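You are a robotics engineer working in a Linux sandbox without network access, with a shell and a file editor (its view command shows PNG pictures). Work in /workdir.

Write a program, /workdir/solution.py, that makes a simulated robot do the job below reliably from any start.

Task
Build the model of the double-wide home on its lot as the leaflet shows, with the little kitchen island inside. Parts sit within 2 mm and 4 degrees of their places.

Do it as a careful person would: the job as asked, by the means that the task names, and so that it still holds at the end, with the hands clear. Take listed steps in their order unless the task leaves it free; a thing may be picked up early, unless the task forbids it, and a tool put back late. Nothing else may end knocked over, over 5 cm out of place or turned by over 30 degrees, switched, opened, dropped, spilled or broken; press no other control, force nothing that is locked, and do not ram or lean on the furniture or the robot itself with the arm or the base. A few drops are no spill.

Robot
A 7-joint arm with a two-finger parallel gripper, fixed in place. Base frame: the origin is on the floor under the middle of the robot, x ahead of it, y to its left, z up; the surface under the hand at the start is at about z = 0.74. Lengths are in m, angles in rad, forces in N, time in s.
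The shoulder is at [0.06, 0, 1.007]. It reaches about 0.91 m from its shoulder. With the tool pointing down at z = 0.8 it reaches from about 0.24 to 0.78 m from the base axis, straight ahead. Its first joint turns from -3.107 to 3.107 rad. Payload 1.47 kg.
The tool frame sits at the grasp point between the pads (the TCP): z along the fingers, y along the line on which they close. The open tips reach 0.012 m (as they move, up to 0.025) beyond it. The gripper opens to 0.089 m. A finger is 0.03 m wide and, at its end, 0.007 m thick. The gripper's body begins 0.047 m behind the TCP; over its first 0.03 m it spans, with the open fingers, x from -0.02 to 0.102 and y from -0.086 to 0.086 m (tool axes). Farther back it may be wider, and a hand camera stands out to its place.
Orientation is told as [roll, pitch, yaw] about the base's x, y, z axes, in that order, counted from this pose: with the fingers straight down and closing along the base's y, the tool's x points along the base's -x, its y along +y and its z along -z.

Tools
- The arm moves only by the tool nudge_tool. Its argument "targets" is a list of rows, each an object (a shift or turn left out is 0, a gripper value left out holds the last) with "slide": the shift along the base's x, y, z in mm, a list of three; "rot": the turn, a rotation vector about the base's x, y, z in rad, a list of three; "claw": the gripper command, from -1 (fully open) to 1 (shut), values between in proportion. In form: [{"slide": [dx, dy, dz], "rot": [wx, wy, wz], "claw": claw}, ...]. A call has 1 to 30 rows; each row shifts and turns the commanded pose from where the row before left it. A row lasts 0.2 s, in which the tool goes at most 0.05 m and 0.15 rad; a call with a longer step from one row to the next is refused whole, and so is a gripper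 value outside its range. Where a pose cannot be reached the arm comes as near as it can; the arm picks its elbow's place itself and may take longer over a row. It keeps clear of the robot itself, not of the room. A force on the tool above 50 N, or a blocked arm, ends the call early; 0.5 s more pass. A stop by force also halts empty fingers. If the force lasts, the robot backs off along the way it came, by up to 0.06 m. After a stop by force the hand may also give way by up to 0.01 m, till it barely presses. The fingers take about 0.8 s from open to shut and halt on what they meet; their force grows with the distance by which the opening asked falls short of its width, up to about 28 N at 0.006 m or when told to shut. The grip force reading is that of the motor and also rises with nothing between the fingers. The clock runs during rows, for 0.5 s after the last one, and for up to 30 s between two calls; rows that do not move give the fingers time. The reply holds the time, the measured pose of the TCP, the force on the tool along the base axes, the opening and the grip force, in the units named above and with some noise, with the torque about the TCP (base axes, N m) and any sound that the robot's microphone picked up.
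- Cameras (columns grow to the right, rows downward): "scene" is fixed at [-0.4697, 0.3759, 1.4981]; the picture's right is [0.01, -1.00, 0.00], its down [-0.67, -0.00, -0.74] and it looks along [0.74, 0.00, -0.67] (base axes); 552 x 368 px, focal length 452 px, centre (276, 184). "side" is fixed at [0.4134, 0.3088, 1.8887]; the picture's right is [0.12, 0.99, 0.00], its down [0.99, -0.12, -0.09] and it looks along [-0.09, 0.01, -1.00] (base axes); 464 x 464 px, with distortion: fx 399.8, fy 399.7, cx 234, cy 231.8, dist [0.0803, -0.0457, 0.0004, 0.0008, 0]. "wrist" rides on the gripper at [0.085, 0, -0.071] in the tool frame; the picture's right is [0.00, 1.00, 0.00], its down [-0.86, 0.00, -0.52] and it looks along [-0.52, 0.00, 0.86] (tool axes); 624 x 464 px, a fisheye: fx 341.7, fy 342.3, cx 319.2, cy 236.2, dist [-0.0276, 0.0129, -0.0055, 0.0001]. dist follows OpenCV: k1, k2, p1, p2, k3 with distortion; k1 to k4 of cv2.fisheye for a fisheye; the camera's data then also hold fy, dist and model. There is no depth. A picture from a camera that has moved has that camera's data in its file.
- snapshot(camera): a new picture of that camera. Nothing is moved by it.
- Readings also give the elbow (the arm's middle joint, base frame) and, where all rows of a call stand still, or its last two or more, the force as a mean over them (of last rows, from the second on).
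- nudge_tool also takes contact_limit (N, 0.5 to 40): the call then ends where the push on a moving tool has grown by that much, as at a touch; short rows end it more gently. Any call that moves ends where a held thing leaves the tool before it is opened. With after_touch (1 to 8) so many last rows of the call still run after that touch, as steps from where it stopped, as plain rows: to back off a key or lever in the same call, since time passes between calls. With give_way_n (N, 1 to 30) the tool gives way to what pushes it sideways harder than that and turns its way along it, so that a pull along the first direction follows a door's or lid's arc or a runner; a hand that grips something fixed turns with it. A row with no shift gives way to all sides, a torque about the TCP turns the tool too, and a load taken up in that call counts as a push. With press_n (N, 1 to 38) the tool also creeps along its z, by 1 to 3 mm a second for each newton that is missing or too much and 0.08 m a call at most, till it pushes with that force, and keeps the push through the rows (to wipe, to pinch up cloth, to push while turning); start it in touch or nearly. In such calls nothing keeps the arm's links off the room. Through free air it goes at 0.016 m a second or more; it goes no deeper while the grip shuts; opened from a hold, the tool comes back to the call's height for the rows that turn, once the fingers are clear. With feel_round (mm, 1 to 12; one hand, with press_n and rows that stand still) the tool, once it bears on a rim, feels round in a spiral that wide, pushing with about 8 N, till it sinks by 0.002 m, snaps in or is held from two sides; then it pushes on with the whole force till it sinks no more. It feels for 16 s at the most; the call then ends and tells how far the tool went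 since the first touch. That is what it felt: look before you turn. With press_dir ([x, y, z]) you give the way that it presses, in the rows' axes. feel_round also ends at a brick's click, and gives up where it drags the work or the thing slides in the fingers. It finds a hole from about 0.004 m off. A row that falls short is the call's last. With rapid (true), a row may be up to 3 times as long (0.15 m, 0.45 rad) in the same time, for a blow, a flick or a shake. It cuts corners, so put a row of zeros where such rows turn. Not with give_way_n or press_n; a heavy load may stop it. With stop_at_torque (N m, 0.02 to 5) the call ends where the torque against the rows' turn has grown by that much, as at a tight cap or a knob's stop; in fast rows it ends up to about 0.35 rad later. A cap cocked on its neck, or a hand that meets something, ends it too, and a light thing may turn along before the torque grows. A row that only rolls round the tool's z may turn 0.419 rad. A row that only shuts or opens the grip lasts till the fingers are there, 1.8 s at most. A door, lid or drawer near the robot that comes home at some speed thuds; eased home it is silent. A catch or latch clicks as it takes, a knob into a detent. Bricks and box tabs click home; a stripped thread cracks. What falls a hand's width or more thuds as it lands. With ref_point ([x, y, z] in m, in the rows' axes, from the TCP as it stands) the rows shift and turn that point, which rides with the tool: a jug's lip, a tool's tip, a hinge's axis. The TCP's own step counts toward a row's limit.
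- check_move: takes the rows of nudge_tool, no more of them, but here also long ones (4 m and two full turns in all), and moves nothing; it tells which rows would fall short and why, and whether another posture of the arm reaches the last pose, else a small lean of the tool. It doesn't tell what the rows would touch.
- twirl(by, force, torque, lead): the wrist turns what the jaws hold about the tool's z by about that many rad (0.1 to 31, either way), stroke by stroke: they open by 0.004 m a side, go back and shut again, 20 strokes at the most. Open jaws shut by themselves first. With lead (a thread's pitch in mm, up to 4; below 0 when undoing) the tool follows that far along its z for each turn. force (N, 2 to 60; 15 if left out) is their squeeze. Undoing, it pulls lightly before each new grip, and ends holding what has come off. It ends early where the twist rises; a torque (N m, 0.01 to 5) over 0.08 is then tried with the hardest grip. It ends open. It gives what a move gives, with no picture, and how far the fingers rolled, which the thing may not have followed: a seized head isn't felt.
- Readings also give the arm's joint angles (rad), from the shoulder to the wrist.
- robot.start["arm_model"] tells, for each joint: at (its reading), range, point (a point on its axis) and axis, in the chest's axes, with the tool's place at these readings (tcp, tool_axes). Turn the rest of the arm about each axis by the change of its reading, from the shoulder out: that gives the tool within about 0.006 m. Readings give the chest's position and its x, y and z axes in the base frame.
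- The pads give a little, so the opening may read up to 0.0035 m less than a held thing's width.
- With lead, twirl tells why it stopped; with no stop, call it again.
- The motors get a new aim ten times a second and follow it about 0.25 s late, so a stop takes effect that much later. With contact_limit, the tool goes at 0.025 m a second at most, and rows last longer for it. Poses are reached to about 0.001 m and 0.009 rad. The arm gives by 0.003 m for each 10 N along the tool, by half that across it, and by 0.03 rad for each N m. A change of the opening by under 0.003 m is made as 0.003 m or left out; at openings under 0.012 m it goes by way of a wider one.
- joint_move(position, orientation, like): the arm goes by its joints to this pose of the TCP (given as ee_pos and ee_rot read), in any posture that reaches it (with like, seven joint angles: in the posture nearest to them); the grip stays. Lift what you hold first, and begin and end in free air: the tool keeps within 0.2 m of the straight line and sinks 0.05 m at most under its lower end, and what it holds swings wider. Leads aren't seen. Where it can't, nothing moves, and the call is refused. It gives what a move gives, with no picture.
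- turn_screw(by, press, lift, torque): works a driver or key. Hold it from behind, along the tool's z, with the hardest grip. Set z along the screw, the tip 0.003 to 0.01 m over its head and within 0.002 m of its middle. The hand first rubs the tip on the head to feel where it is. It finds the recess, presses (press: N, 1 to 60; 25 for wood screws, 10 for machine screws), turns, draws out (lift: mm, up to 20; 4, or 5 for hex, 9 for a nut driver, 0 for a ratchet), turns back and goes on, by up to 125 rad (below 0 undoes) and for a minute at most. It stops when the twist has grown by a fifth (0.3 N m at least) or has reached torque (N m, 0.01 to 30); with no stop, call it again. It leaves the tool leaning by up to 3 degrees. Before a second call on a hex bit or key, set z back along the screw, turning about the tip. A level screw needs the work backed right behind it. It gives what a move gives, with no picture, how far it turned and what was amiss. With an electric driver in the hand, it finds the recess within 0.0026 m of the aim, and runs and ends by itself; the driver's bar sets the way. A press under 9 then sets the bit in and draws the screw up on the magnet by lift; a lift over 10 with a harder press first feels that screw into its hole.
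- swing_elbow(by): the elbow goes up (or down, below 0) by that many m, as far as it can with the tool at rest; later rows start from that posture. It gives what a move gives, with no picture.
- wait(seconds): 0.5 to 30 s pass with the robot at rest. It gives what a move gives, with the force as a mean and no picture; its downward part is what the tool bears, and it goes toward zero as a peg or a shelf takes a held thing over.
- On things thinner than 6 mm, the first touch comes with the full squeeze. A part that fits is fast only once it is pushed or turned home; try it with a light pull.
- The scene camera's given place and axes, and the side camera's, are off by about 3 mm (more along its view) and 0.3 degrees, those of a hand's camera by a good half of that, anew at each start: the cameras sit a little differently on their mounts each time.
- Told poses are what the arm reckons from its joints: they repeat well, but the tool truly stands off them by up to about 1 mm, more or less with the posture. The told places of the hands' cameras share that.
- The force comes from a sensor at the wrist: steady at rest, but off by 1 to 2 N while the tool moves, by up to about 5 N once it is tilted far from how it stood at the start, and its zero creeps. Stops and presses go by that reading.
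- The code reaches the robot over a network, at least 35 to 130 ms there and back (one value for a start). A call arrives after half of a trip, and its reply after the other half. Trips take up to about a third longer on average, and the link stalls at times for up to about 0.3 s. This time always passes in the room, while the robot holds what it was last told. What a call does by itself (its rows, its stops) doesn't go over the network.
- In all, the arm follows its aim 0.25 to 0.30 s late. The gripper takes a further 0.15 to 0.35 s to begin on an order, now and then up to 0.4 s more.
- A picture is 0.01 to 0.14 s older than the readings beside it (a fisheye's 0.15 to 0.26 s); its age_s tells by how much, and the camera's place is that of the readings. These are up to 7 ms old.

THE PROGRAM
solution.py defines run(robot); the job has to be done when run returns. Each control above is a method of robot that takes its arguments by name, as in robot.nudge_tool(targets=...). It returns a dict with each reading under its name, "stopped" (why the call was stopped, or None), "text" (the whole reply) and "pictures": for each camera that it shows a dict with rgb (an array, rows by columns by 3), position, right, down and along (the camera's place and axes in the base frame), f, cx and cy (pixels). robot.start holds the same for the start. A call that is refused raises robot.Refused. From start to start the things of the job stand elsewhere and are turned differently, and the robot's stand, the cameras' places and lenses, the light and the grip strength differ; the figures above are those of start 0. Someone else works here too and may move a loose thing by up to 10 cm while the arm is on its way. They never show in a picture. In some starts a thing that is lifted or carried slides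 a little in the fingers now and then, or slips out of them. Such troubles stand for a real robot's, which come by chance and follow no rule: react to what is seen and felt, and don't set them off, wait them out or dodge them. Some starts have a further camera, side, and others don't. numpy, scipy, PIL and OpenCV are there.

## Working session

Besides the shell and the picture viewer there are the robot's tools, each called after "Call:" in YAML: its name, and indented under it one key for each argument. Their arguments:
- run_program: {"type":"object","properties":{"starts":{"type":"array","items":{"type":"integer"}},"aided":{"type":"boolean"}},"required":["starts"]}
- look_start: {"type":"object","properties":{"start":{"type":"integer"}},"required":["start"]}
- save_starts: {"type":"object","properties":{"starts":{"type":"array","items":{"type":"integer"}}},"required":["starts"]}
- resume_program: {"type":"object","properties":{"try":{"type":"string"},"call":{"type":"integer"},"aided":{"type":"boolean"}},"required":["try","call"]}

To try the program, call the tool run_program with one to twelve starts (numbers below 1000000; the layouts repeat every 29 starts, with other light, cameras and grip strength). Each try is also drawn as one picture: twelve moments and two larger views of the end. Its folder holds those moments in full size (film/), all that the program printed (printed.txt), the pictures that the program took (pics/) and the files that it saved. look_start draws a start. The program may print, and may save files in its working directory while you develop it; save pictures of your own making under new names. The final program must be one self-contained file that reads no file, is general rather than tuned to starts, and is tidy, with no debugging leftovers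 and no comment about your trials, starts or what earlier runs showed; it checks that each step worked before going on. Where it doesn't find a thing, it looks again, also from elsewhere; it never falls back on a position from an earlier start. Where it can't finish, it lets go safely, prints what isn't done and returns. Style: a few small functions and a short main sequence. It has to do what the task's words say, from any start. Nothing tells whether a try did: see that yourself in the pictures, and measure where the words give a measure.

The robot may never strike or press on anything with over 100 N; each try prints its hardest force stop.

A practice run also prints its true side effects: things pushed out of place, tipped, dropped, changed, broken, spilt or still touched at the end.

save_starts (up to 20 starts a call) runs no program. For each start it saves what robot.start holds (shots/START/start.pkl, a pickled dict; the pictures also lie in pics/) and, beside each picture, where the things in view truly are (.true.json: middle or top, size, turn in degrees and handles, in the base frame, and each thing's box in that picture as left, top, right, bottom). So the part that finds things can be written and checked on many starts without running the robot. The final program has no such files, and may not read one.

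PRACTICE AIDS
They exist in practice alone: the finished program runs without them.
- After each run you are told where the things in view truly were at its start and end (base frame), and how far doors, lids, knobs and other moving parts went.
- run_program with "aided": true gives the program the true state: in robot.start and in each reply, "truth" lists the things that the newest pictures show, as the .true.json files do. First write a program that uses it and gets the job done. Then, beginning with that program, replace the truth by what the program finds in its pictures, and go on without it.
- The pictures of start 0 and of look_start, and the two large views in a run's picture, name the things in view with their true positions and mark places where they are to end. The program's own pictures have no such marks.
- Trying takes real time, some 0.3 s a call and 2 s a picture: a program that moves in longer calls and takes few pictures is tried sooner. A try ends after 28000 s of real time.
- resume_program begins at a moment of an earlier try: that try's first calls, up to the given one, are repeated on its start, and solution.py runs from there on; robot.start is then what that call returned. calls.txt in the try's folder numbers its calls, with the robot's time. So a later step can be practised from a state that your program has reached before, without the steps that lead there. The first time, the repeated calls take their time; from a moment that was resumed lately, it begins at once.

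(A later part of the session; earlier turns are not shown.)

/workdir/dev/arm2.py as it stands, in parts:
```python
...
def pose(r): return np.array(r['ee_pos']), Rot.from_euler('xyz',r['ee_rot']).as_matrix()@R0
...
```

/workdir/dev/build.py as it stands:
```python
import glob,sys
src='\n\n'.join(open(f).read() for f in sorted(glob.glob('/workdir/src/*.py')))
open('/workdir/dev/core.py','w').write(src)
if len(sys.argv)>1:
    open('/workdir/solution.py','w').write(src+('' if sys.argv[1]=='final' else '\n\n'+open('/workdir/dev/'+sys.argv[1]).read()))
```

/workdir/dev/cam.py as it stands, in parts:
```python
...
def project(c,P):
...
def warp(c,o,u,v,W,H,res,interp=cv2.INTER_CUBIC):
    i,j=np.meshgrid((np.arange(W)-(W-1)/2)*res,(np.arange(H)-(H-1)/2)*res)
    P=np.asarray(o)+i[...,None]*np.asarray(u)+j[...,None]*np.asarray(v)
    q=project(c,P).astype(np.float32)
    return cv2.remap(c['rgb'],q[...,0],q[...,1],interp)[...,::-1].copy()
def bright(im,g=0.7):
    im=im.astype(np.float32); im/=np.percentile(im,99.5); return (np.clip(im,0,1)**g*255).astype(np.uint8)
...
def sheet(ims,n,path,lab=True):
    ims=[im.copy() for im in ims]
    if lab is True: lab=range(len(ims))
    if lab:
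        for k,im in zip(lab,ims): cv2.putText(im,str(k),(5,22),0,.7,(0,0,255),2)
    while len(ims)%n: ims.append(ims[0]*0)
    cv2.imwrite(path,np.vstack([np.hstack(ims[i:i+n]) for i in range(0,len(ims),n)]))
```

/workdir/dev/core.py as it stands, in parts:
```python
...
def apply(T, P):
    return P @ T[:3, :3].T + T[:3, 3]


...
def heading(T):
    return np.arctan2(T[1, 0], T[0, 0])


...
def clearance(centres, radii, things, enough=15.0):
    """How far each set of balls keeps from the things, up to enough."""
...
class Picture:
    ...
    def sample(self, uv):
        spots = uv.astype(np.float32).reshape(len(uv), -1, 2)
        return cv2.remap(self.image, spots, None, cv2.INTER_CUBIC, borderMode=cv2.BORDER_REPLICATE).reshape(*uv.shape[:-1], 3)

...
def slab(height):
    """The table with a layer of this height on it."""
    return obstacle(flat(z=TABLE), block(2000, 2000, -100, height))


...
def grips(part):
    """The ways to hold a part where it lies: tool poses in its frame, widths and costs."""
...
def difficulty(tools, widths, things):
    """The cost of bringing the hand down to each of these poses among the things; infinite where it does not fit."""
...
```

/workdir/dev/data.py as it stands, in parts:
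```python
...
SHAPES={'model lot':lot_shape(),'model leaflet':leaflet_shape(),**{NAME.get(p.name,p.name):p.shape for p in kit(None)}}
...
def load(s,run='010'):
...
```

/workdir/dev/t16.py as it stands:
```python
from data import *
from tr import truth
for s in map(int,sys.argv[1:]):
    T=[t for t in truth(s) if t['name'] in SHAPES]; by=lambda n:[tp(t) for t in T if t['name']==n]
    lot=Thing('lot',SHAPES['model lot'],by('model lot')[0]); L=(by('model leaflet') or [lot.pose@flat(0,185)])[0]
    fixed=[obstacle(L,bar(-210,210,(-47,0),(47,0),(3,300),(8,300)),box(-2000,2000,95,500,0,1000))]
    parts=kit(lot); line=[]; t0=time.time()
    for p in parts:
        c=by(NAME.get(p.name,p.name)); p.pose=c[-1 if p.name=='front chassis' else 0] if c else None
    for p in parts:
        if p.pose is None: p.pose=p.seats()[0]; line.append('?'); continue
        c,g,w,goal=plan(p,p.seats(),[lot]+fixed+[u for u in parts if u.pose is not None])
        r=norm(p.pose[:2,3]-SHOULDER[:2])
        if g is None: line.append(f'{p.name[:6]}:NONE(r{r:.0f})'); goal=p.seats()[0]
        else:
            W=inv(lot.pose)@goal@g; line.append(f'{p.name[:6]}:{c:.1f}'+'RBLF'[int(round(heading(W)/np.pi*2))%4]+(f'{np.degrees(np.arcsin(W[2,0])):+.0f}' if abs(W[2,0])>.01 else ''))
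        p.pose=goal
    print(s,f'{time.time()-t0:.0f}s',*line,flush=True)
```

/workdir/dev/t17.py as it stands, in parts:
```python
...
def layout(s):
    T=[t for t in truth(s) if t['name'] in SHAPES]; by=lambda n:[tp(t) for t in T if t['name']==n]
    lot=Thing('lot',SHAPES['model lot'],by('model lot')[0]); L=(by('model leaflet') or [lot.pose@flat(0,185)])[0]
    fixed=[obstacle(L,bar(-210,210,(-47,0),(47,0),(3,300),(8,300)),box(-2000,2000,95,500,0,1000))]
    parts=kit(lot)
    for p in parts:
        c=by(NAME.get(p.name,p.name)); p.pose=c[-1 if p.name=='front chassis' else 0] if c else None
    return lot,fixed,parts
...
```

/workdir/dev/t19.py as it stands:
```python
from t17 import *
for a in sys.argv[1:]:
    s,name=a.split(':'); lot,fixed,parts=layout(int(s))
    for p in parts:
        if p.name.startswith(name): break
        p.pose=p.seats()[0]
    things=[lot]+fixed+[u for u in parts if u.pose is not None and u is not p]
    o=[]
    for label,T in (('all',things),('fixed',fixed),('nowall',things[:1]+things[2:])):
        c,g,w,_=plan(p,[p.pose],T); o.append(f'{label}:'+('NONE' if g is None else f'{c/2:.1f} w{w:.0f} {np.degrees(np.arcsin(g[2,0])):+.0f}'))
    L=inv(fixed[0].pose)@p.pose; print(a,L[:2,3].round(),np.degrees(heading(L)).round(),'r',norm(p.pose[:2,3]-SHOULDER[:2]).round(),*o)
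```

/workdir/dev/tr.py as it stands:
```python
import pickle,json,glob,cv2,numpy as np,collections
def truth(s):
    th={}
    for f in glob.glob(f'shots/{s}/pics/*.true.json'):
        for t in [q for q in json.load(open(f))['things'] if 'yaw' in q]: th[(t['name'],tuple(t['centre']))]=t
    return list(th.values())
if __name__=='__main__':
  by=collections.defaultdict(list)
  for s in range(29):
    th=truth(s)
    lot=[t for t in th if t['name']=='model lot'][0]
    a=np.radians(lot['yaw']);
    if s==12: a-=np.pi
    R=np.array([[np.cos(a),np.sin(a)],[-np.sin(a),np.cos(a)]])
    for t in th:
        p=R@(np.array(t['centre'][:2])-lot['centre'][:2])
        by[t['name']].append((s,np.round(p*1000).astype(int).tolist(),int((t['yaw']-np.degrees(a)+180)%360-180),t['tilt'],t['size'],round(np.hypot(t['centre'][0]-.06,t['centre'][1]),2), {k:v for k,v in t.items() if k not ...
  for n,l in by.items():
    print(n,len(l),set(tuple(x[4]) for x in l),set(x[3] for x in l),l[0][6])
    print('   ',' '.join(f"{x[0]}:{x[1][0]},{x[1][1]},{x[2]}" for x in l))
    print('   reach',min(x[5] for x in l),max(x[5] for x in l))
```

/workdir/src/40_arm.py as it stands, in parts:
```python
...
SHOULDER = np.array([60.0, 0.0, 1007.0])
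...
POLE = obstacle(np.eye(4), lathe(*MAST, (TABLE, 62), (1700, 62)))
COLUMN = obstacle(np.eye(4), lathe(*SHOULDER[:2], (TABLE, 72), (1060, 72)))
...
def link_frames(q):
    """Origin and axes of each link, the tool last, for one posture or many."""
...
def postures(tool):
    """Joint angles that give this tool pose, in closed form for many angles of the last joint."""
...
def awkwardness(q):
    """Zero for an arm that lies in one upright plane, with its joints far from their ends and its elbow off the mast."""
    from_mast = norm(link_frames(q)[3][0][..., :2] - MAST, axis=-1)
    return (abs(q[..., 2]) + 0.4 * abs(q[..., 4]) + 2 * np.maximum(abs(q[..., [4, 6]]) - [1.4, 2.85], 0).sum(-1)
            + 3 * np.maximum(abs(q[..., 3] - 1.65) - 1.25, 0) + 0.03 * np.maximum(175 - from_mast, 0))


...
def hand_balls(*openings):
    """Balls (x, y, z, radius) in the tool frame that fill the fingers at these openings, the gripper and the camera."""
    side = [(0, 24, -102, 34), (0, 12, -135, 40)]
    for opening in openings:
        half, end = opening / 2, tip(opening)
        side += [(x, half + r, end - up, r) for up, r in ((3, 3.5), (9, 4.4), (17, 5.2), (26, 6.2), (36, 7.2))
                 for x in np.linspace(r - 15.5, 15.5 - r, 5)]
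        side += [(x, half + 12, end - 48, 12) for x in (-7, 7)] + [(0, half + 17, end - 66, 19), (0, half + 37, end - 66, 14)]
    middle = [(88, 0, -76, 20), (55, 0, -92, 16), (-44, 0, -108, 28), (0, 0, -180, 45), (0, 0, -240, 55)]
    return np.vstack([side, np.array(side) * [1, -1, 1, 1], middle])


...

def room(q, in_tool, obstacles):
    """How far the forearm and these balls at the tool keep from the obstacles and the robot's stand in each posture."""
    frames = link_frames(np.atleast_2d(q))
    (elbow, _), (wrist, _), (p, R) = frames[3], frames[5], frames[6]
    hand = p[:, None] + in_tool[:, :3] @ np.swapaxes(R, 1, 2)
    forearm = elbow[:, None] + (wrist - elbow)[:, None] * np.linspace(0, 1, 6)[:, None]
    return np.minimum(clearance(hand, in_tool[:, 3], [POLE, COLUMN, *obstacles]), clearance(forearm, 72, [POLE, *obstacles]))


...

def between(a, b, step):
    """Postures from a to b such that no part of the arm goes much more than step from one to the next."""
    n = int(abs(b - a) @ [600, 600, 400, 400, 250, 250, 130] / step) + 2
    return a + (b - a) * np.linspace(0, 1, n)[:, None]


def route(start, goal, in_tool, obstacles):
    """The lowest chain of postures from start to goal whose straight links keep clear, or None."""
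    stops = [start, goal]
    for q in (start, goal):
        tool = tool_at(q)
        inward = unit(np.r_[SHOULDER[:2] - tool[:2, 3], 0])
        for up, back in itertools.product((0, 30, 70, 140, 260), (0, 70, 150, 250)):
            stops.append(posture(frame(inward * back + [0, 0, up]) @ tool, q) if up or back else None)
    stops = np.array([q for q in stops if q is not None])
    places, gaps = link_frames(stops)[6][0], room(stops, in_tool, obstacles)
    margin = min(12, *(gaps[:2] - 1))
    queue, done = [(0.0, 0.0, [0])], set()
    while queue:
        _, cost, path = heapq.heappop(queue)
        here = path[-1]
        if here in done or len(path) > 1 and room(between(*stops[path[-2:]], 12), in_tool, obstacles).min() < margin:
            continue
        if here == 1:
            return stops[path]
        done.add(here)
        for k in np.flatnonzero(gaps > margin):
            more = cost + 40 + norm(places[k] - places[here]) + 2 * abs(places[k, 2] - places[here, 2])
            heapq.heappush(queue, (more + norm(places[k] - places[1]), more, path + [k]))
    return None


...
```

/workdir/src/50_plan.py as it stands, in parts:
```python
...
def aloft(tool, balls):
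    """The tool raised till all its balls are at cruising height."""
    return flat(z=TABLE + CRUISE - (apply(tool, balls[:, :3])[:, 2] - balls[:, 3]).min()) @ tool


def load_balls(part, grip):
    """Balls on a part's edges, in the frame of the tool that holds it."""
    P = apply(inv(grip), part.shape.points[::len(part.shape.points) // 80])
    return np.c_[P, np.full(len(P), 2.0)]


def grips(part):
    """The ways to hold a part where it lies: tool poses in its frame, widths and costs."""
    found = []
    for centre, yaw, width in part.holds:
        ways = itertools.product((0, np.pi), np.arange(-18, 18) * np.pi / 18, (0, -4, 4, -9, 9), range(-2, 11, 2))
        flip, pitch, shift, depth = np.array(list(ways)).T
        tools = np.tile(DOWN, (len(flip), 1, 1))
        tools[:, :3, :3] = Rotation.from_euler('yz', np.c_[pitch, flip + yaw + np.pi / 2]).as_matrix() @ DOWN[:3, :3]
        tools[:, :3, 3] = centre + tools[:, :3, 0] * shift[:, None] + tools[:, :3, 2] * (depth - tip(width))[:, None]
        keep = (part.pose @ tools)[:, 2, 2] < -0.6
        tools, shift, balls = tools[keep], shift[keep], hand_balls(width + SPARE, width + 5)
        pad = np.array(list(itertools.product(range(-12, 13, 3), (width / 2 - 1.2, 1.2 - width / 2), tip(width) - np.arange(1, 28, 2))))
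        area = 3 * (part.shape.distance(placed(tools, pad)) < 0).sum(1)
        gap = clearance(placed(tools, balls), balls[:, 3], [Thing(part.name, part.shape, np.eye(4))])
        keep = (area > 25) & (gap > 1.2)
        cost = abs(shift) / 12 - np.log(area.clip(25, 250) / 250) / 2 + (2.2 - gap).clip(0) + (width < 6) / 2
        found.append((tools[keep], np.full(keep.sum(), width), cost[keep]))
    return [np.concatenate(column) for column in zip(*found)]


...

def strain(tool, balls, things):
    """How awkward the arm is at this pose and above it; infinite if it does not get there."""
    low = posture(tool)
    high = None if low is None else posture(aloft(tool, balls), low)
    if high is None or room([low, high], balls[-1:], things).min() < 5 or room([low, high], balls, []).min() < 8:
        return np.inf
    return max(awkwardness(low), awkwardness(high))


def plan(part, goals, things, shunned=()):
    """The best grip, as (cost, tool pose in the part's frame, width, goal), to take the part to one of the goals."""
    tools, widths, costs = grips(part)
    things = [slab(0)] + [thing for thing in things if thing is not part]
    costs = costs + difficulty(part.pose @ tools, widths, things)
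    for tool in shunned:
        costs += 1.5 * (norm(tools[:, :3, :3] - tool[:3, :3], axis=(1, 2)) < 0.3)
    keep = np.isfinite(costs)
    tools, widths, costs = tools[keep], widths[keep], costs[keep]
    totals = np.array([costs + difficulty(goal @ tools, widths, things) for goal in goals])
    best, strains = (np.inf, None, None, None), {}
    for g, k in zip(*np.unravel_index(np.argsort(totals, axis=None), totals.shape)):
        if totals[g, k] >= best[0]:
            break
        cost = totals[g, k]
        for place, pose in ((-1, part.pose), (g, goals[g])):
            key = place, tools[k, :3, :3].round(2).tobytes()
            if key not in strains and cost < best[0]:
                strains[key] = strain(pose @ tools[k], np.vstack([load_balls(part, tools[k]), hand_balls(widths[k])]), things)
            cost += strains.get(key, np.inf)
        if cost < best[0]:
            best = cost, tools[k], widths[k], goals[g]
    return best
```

View /workdir/view/a.png

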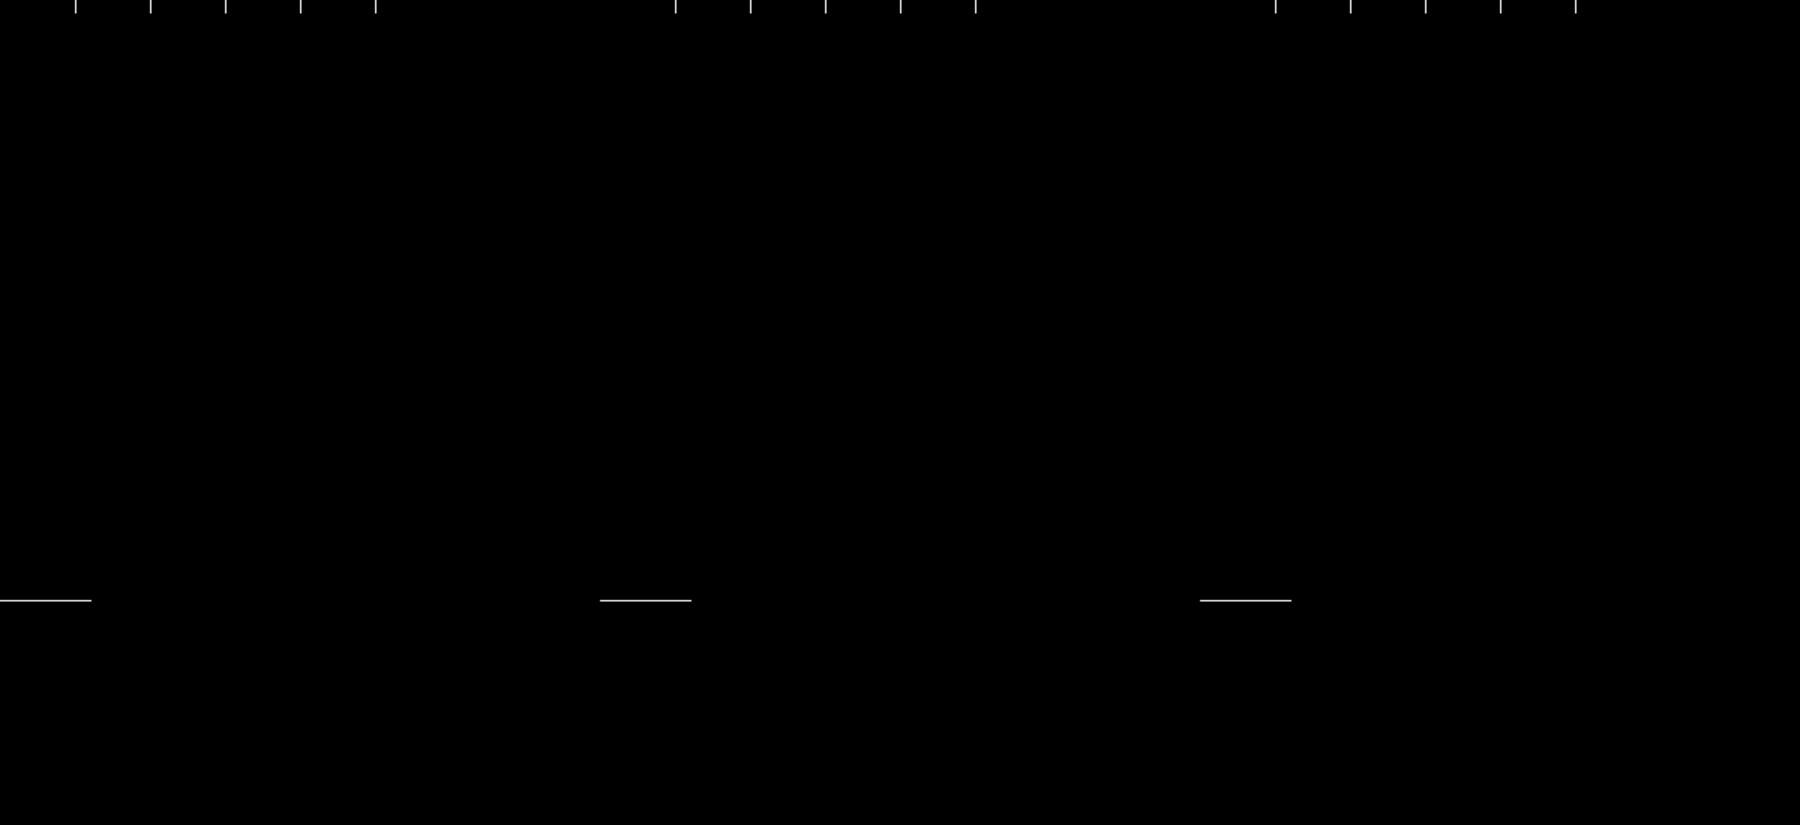

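```bash
cd /workdir && export OMP_NUM_THREADS=1 OPENBLAS_NUM_THREADS=1 && cat dev/cam.py | head -40; python3 - <<'E'
import sys; sys.path.insert(0,'dev')
from data import *
rows=[]
for s in (29,43):
    pics,T=load(s); L=[t for t in T if t.name=='model leaflet'][0].pose
    ys,zs=np.meshgrid(np.arange(0,300.),np.arange(300,-150,-1.)); row=[]
    for k,x in ((0,-300),(5,-300),(7,330)):
        p=pics[k]; P=apply(L,np.dstack([0*ys+x,ys,zs])); row.append(C.bright(p.sample(p.project(P))[...,::-1].clip(0,255),.6))
    import json,os
    for name,x in (('scene',-330),('side',-330),('side',330)):
        f=f'runs/010_start{s}/pics/000_{name}'
        if not os.path.exists(f+'.png'): row.append(0*row[0]); continue
        c=json.load(open(f+'.json')); im=cv2.imread(f+'.png'); R=np.array([c['right'],c['down'],c['along']]); Q=(apply(L,np.dstack([0*ys+x,ys,zs]))-1000*np.array(c['position']))@R.T
        uv=Q[...,:2]/Q[...,2:]
        if 'dist' in c: r2=(uv**2).sum(-1,keepdims=True); uv=uv*(1+c['dist'][0]*r2+c['dist'][1]*r2**2)
        uv=(uv*c['f']+[c['cx'],c['cy']]).astype(np.float32); row.append(C.bright(cv2.remap(im,uv,None,cv2.INTER_CUBIC),.6))
        print(s,name,apply(inv(L),1000*np.array(c['position'])).round())
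    for im in row:
        for y in range(50,300,50):
            for z in range(-100,300,50): cv2.circle(im,(y,300-z),1,(0,0,255) if z else (0,255,0),-1)
    rows.append(np.hstack(row))
cv2.imwrite('view/a.png',np.vstack(rows))
E
```

```text
import numpy as np, cv2
def project(c,P):
    P=np.asarray(P,float); d=P-c['position']
    x=d@c['right']; y=d@c['down']; z=d@c['along']
    m=c.get('model')
    if m=='fisheye':
        r=np.hypot(x,y)+1e-12; th=np.arctan2(r,z); k=c['dist']; t2=th*th
        s=th*(1+t2*(k[0]+t2*(k[1]+t2*(k[2]+t2*k[3]))))/r
        return np.stack([c['cx']+c['f']*x*s,c['cy']+c['fy']*y*s],-1)
    x=x/z;y=y/z
    if m=='radial':
        k1,k2,p1,p2,k3=c['dist']; r2=x*x+y*y; g=1+r2*(k1+r2*(k2+r2*k3))
        x,y=x*g+2*p1*x*y+p2*(r2+2*x*x),y*g+p1*(r2+2*y*y)+2*p2*x*y
    return np.stack([c['cx']+c['f']*x,c['cy']+c.get('fy',c['f'])*y],-1)
def warp(c,o,u,v,W,H,res,interp=cv2.INTER_CUBIC):
    i,j=np.meshgrid((np.arange(W)-(W-1)/2)*res,(np.arange(H)-(H-1)/2)*res)
    P=np.asarray(o)+i[...,None]*np.asarray(u)+j[...,None]*np.asarray(v)
    q=project(c,P).astype(np.float32)
    return cv2.remap(c['rgb'],q[...,0],q[...,1],interp)[...,::-1].copy()
def bright(im,g=0.7):
    im=im.astype(np.float32); im/=np.percentile(im,99.5); return (np.clip(im,0,1)**g*255).astype(np.uint8)
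import glob,json
def load(run,name='wrist'):
    out=[]
    for f in sorted(glob.glob(f'/workdir/runs/{run}/pics/*_{name}.json')):
        c={k:(np.array(v) if isinstance(v,list) else v) for k,v in json.load(open(f)).items()}
        c['rgb']=cv2.imread(f[:-5]+'.png')[...,::-1].copy(); c['file']=f; out.append(c)
    return out
def sheet(ims,n,path,lab=True):
    ims=[im.copy() for im in ims]
    if lab is True: lab=range(len(ims))
    if lab:
        for k,im in zip(lab,ims): cv2.putText(im,str(k),(5,22),0,.7,(0,0,255),2)
    while len(ims)%n: ims.append(ims[0]*0)
    cv2.imwrite(path,np.vstack([np.hstack(ims[i:i+n]) for i in range(0,len(ims),n)]))
29 scene [-459. -511.  976.]
29 side [ 397. -173. 1447.]
29 side [ 397. -173. 1447.]
43 scene [-731. -752. 1159.]
43 side [ 142. -289. 1136.]
43 side [ 142. -289. 1136.]
```

View /workdir/view/a.png

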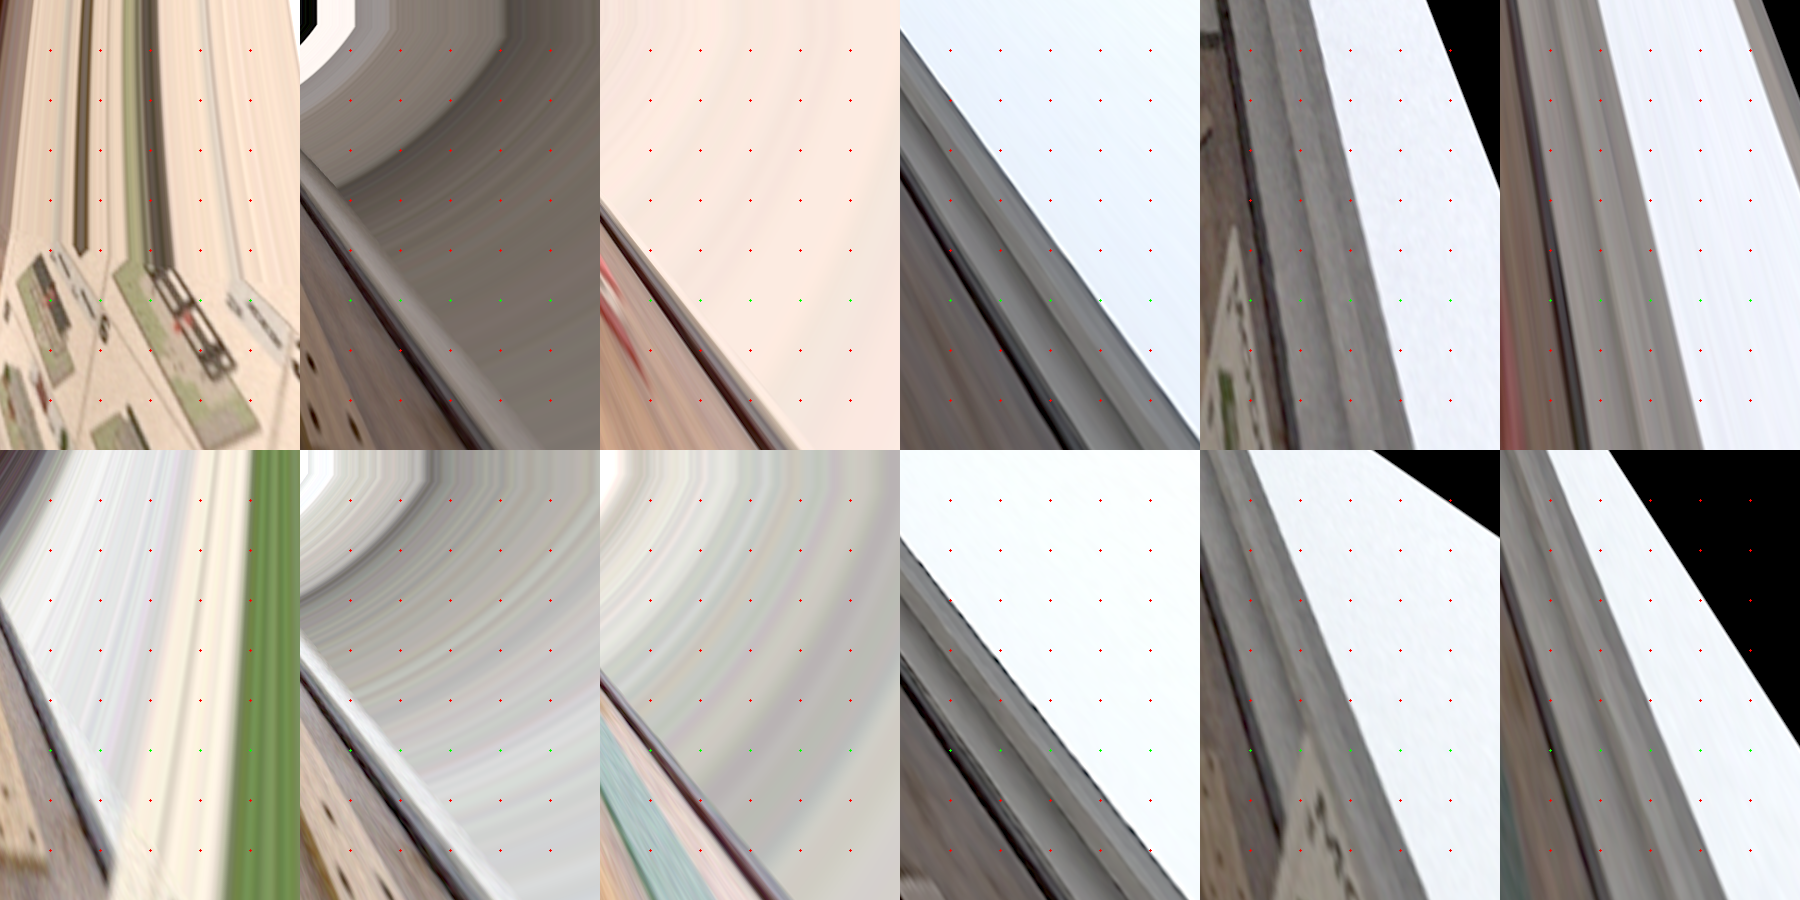

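```bash
cd /workdir && export OMP_NUM_THREADS=1 OPENBLAS_NUM_THREADS=1 && python3 - <<'E'
import sys; sys.path.insert(0,'dev')
from t17 import *
import glob,json,os
ims=[]
for s in (10,22,27,28,14,3):
  lot,fixed,parts=layout(s); L=fixed[0].pose
  for name in ('scene','side'):
    f=f'shots/{s}/pics/000_{name}'
    if not os.path.exists(f+'.png'): continue
    c={k:(np.array(v) if isinstance(v,list) else v) for k,v in json.load(open(f+'.json')).items()}; c['rgb']=cv2.imread(f+'.png')[...,::-1].copy()
    im=C.bright(C.warp(c,apply(L,np.array([0,140,250.]))/1000,L[:3,0],[0,0,-1],800,400,.002),.7)
    cv2.putText(im,f"{s} {name} {apply(inv(L),1000*c['position']).round()}",(5,20),0,.6,(0,0,255))
    for x in range(-600,700,100):
        for z in range(0,600,100): cv2.circle(im,(400+x//2,200-(z-250)//2),2,(0,0,255) if x and z else (0,200,0),-1)
    ims.append(im)
C.sheet(ims[:8],2,'view/a.png',None)
E
```

```text
(no output)
```

View /workdir/view/a.png

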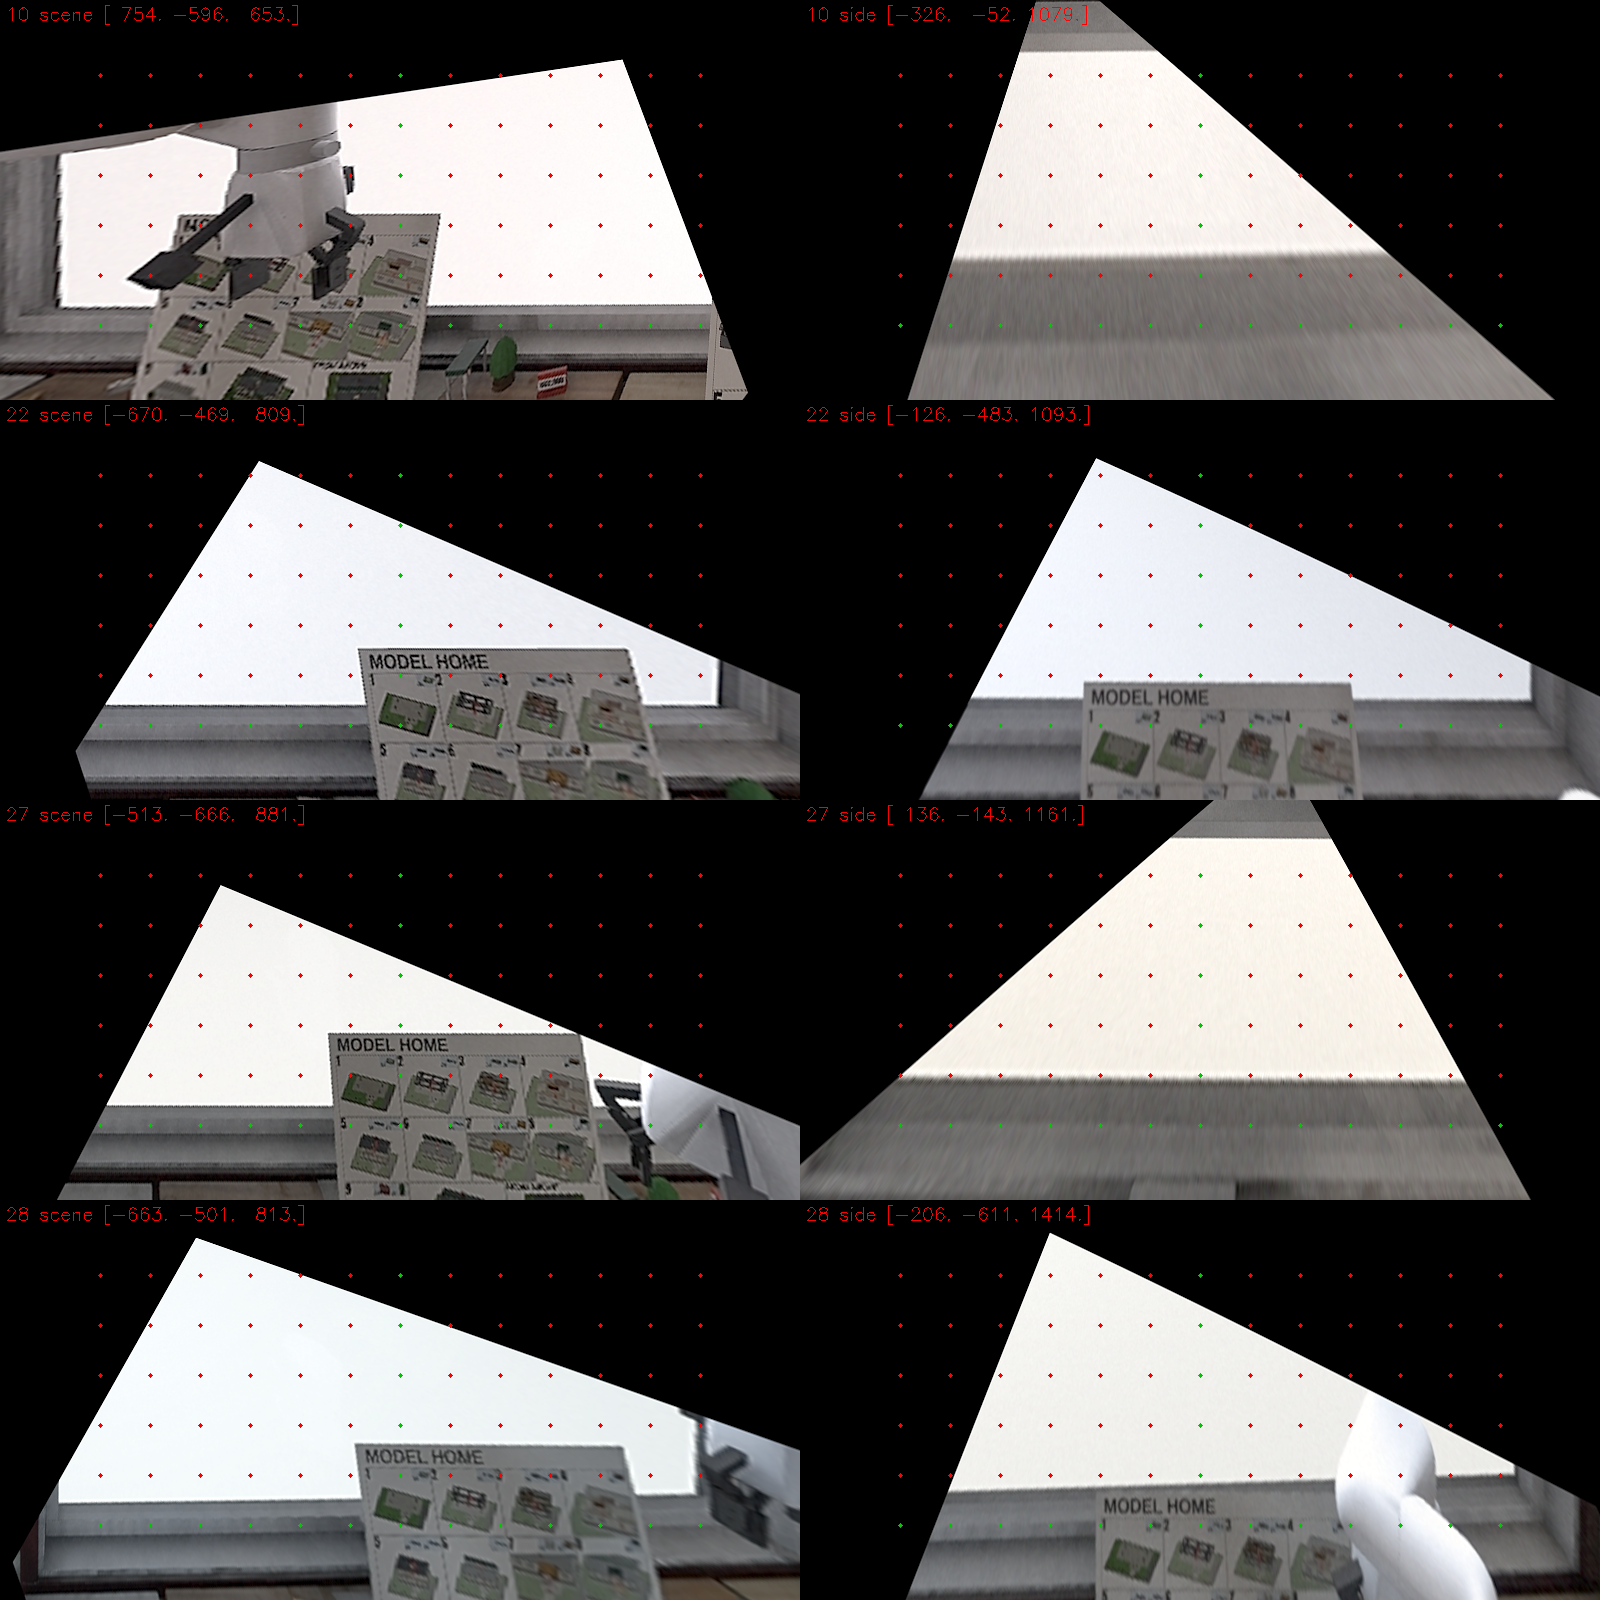

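```bash
cd /workdir && export OMP_NUM_THREADS=1 OPENBLAS_NUM_THREADS=1 && python3 - <<'E'
import sys; sys.path.insert(0,'dev')
from t17 import *
import glob,json,collections
seen=collections.defaultdict(list)
for s in range(40):
  if not any(t['name']=='model leaflet' for t in truth(s)): continue
  lot,fixed,parts=layout(s); L=fixed[0].pose
  for f in glob.glob(f'shots/{s}/pics/*.true.json'):
    for t in json.load(open(f))['things']:
        if t['name'] in SHAPES: continue
        c=t.get('centre') or t.get('top') or t.get('handle')
        if c is None: print(t); continue
        seen[t['name']].append(np.r_[apply(inv(L),1000*np.array(c)),1000*np.array(t.get('size',[0,0,0]))])
for n,v in seen.items():
    v=np.array(v)
    if norm(v[:,:2],axis=1).min()<1000: print(n,len(v),v[:,:3].min(0).round(),v[:,:3].max(0).round(),v[0,3:])
E
```

```text
wide window 81 [-59. 116. 345.] [ 27. 139. 345.] [0. 0. 0.]
red double breaker 15 [ 577. -324.   37.] [ 591. -296.   37.] [50. 76. 74.]
```

```bash
cd /workdir && python3 - <<'E'
import json
for s in (10,22):
  for t in json.load(open(f'shots/{s}/pics/000_scene.true.json'))['things']:
    if 'yaw' not in t: print(s,t)
E
```

```text
10 {'name': 'wide window', 'centre': [0.706, 0.05, 1.085], 'handles': [[0.674, 0.05, 0.786]], 'moves': 'slides', 'axis': [0.0, 0.0, 1.0], 'now': -0.0, 'shut_open': [0.0, 0.3], 'box': [204, 0, 552, 303]}
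```

```bash
cd /workdir && export OMP_NUM_THREADS=1 OPENBLAS_NUM_THREADS=1 && sed -i 's/box(-2000,2000,95,500,0,1000)/box(-2000,2000,112,500,0,1000),box(-2000,2000,90,500,0,75)/' dev/t16.py dev/t17.py && sed -i 's/(0, -4, 4, -9, 9), range/(0, -4, 4, -9, 9, -16, 16, -24, 24), range/' src/50_plan.py && python3 dev/build.py && python3 dev/t19.py 3:sta 4:isl 10:can 17:sta 21:sta 22:isl 22:por 23:sta 27:can 28:por 13:por 8:isl
```

```text
3:sta [-265.   -7.] 1.0 r 660.0 all:2.1 w24 -20 fixed:2.1 w24 -20 nowall:0.5 w24 +0
4:isl [-440.   21.] -128.0 r 806.0 all:2.3 w36 -30 fixed:2.3 w36 -30 nowall:2.3 w36 -30
10:can [241.  22.] 97.0 r 586.0 all:1.9 w55 -20 fixed:1.9 w55 -20 nowall:0.1 w55 +0
17:sta [-246.  -40.] 153.0 r 636.0 all:1.2 w24 +10 fixed:1.2 w24 +10 nowall:0.5 w24 +0
21:sta [-254.  -16.] 131.0 r 622.0 all:1.6 w30 -10 fixed:1.6 w30 -10 nowall:0.5 w24 +0
22:isl [-260.   35.] 177.0 r 718.0 all:NONE fixed:NONE nowall:0.9 w12 -10
22:por [-271.  -15.] -1.0 r 681.0 all:3.4 w58 +40 fixed:3.4 w58 +40 nowall:0.2 w40 +0
23:sta [-268.    3.] -177.0 r 517.0 all:2.1 w24 -20 fixed:2.1 w24 -20 nowall:0.5 w24 +0
27:can [262.   8.] 100.0 r 693.0 all:3.2 w31 -30 fixed:3.2 w31 -30 nowall:0.1 w31 +0
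28:por [-262.    7.] -9.0 r 663.0 all:NONE fixed:NONE nowall:0.2 w58 +0
13:por [-255.  -19.] 0.0 r 595.0 all:1.3 w40 -20 fixed:1.3 w40 -20 nowall:0.2 w58 +0
8:isl [-271.   46.] -135.0 r 698.0 all:1.6 w12 -20 fixed:1.6 w12 -20 nowall:0.4 w12 +0
```

```bash
cd /workdir && export OMP_NUM_THREADS=1 OPENBLAS_NUM_THREADS=1 && python3 dev/t17.py 22:island 28:porch 22:porch | grep -v seat; python3 - <<'E'
import sys; sys.path.insert(0,'dev')
from t17 import *
for s in (22,28):
    lot,fixed,parts=layout(s); L=fixed[0].pose; print(apply(inv(L),SHOULDER))
    for p in parts: 
        if p.name in('island','porch','stairway'): print(p.name,(inv(L)@p.pose)[:2,3],np.degrees(heading(inv(L)@p.pose)))
E
```

```text
22:island at [-290.09  240.73] 173.0 r 718.0 2122
   pick 
28:porch at [-305.53  201.36] -11.0 r 663.0 2596
   pick 40/0/+40:4.1,inf 40/2/-40:4.1,inf 40/2/-30:3.0,inf 40/2/-20:1.6,inf 40/2/-10:1.2,inf
22:porch at [-304.83  192.14] -5.0 r 681.0 2596
   pick 40/0/+30:1.8,inf 40/0/+40:2.6,inf 40/0/+50:3.2,inf 40/2/-40:2.6,inf 40/2/-30:1.8,inf 40/2/-20:1.3,inf 40/2/-10:0.7,inf 40/2/+0:2.4,inf 58/1/+40:2.9,0.6 58/1/+50:3.4,1.4 58/3/-40:2.9,0.6
[  84.15 -596.09  267.  ]
island [-259.51   34.65] 177.0
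porch [-270.82  -14.85] -0.9999999999999957
stairway [-335.88  -21.92] -35.99999999999999
[ 147.98 -513.5   267.  ]
island [-416.9    -9.28] -17.0
porch [-262.17    7.43] -9.0
stairway [-350.93   -7.13] -96.00000000000001
```

```bash
cd /workdir && export OMP_NUM_THREADS=1 OPENBLAS_NUM_THREADS=1 && python3 - <<'E'
import sys; sys.path.insert(0,'dev')
from t17 import *
lot,fixed,parts=layout(22); p=parts[4]; tools,w,c=grips(p); k=np.flatnonzero(w<20); b=hand_balls(22.4,17.4); res=[]
for i in k:
    T=p.pose@tools[i]; g=clearance(apply(T,b[:,:3])[:,None],b[:,3:]*1.15,fixed); res.append((g.min(),i,g.argmin()))
for g,i,j in sorted(res,reverse=True)[:6]: print(round(g,1),tools[i][:3,3],np.degrees(np.arcsin(tools[i][2,0])).round(),b[j],apply(inv(fixed[0].pose)@p.pose@tools[i],b[j,:3]), difficulty(p.pose@tools[i:i+1],w[i:i+1],fixed),difficulty(p.pose@tools[i:i+1],w[i:i+1],[slab(0)]))
E
```

```text
-8.7 [-17.41   0.    30.33] -20.0 [  0.    48.2  -40.94  14.  ] [-253.58   82.6    68.81] [inf] [1.71]
-8.7 [-16.73   0.    32.21] -20.0 [  0.    48.2  -40.94  14.  ] [-254.26   82.64   70.69] [inf] [1.23]
-8.8 [-16.04   0.    34.09] -20.0 [  0.    48.2  -40.94  14.  ] [-254.95   82.68   72.56] [inf] [1.1]
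-9.1 [-9.89  0.   27.59] -20.0 [  0.    48.2  -40.94  14.  ] [-261.09   83.     66.07] [inf] [inf]
-9.1 [-9.21  0.   29.47] -20.0 [  0.    48.2  -40.94  14.  ] [-261.77   83.03   67.95] [inf] [inf]
-9.2 [-8.53  0.   31.35] -20.0 [  0.    48.2  -40.94  14.  ] [-262.45   83.07   69.83] [inf] [1.36]
```

```bash
cd /workdir && export OMP_NUM_THREADS=1 OPENBLAS_NUM_THREADS=1 && python3 - <<'E'
s=open('src/40_arm.py').read()
s=s.replace("(0, half + 37, end - 66, 14)]","(0, half + 29, end - 64, 13)]")
old=s[s.index('def room('):s.index('def between(')]
new='''def forearm_room(q, obstacles):
    """How far the forearm keeps from the obstacles and the mast in each posture."""
    frames = link_frames(q)
    (elbow, _), (wrist, _) = frames[3], frames[5]
    return clearance(elbow[:, None] + (wrist - elbow)[:, None] * np.linspace(0, 1, 6)[:, None], 72, [POLE, *obstacles])


def room(q, balls, obstacles):
    """How far the forearm and these balls at the tool keep from the obstacles and the robot's stand in each posture."""
    p, R = link_frames(q)[6]
    hand = p[:, None] + balls[:, :3] @ np.swapaxes(R, 1, 2)
    return np.minimum(clearance(hand, balls[:, 3], [POLE, COLUMN, *obstacles]), forearm_room(q, obstacles))


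def posture(tool, obstacles, like=None):
    """The handiest posture for a tool pose that has room and is near to like; None if there is none."""
    q = postures(tool)
    cost = awkwardness(q) + (0 if like is None else 2 * np.maximum(abs(q - like).max(1, initial=0) - 0.7, 0))
    q, cost = q[cost < 3], cost[cost < 3]
    gap = forearm_room(q, obstacles)
    return q[np.where(gap > 5, cost - gap / 50, np.inf).argmin()] if (gap > 5).any() else None


'''
s=s.replace(old,new)
s=s.replace("def route(start, goal, in_tool, obstacles)","def route(start, goal, balls, obstacles)").replace("in_tool","balls")
s=s.replace("@ tool, q) if up or back","@ tool, obstacles, q) if up or back")
open('src/40_arm.py','w').write(s)
s=open('src/50_plan.py').read()
old=s[s.index('def strain('):s.index('def plan(')]
new='''def approach(tool, balls, obstacles):
    """The postures above this tool pose and at it, or None if the arm does not get there."""
    low = posture(tool, obstacles)
    high = None if low is None else posture(aloft(tool, balls), obstacles, low)
    return None if high is None or room(np.array([high, low]), balls, []).min() < 8 else np.array([high, low])


'''
s=s.replace(old,new)
s=s.replace("""                strains[key] = strain(pose @ tools[k], np.vstack([load_balls(part, tools[k]), hand_balls(widths[k])]), things)
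""","""                q = approach(pose @ tools[k], np.vstack([load_balls(part, tools[k]), hand_balls(widths[k])]), things)
                strains[key] = np.inf if q is None else awkwardness(q).max()
""")
open('src/50_plan.py','w').write(s)
E
sed -i 's/box(-2000,2000,90,500,0,75)/box(-2000,2000,96,500,0,68)/' dev/t16.py dev/t17.py; python3 dev/build.py && python3 dev/t19.py 3:sta 4:isl 10:can 17:sta 21:sta 22:isl 22:por 23:sta 27:can 28:por 13:por 8:isl
```

```text
3:sta [-265.   -7.] 1.0 r 660.0 all:1.7 w24 -10 fixed:1.7 w24 -10 nowall:0.5 w24 +0
4:isl [-440.   21.] -128.0 r 806.0 all:2.3 w36 -30 fixed:2.3 w36 -30 nowall:2.3 w36 -30
10:can [241.  22.] 97.0 r 586.0 all:1.5 w55 -20 fixed:1.5 w55 -20 nowall:0.1 w55 +0
17:sta [-246.  -40.] 153.0 r 636.0 all:1.2 w24 +10 fixed:1.2 w24 +10 nowall:0.5 w24 +0
21:sta [-254.  -16.] 131.0 r 622.0 all:1.6 w30 -10 fixed:1.6 w30 -10 nowall:0.5 w24 +0
22:isl [-260.   35.] 177.0 r 718.0 all:NONE fixed:NONE nowall:0.9 w12 -10
22:por [-271.  -15.] -1.0 r 681.0 all:1.0 w40 -10 fixed:1.0 w40 -10 nowall:0.2 w40 +0
23:sta [-268.    3.] -177.0 r 517.0 all:1.6 w24 -10 fixed:1.6 w24 -10 nowall:0.5 w24 +0
27:can [262.   8.] 100.0 r 693.0 all:3.2 w31 -30 fixed:3.2 w31 -30 nowall:0.1 w31 +0
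28:por [-262.    7.] -9.0 r 663.0 all:2.8 w40 -10 fixed:2.8 w40 -10 nowall:0.2 w58 +0
13:por [-255.  -19.] 0.0 r 595.0 all:1.3 w40 -20 fixed:1.3 w40 -20 nowall:0.2 w58 +0
8:isl [-271.   46.] -135.0 r 698.0 all:1.7 w12 -20 fixed:1.7 w12 -20 nowall:0.4 w12 +0
```

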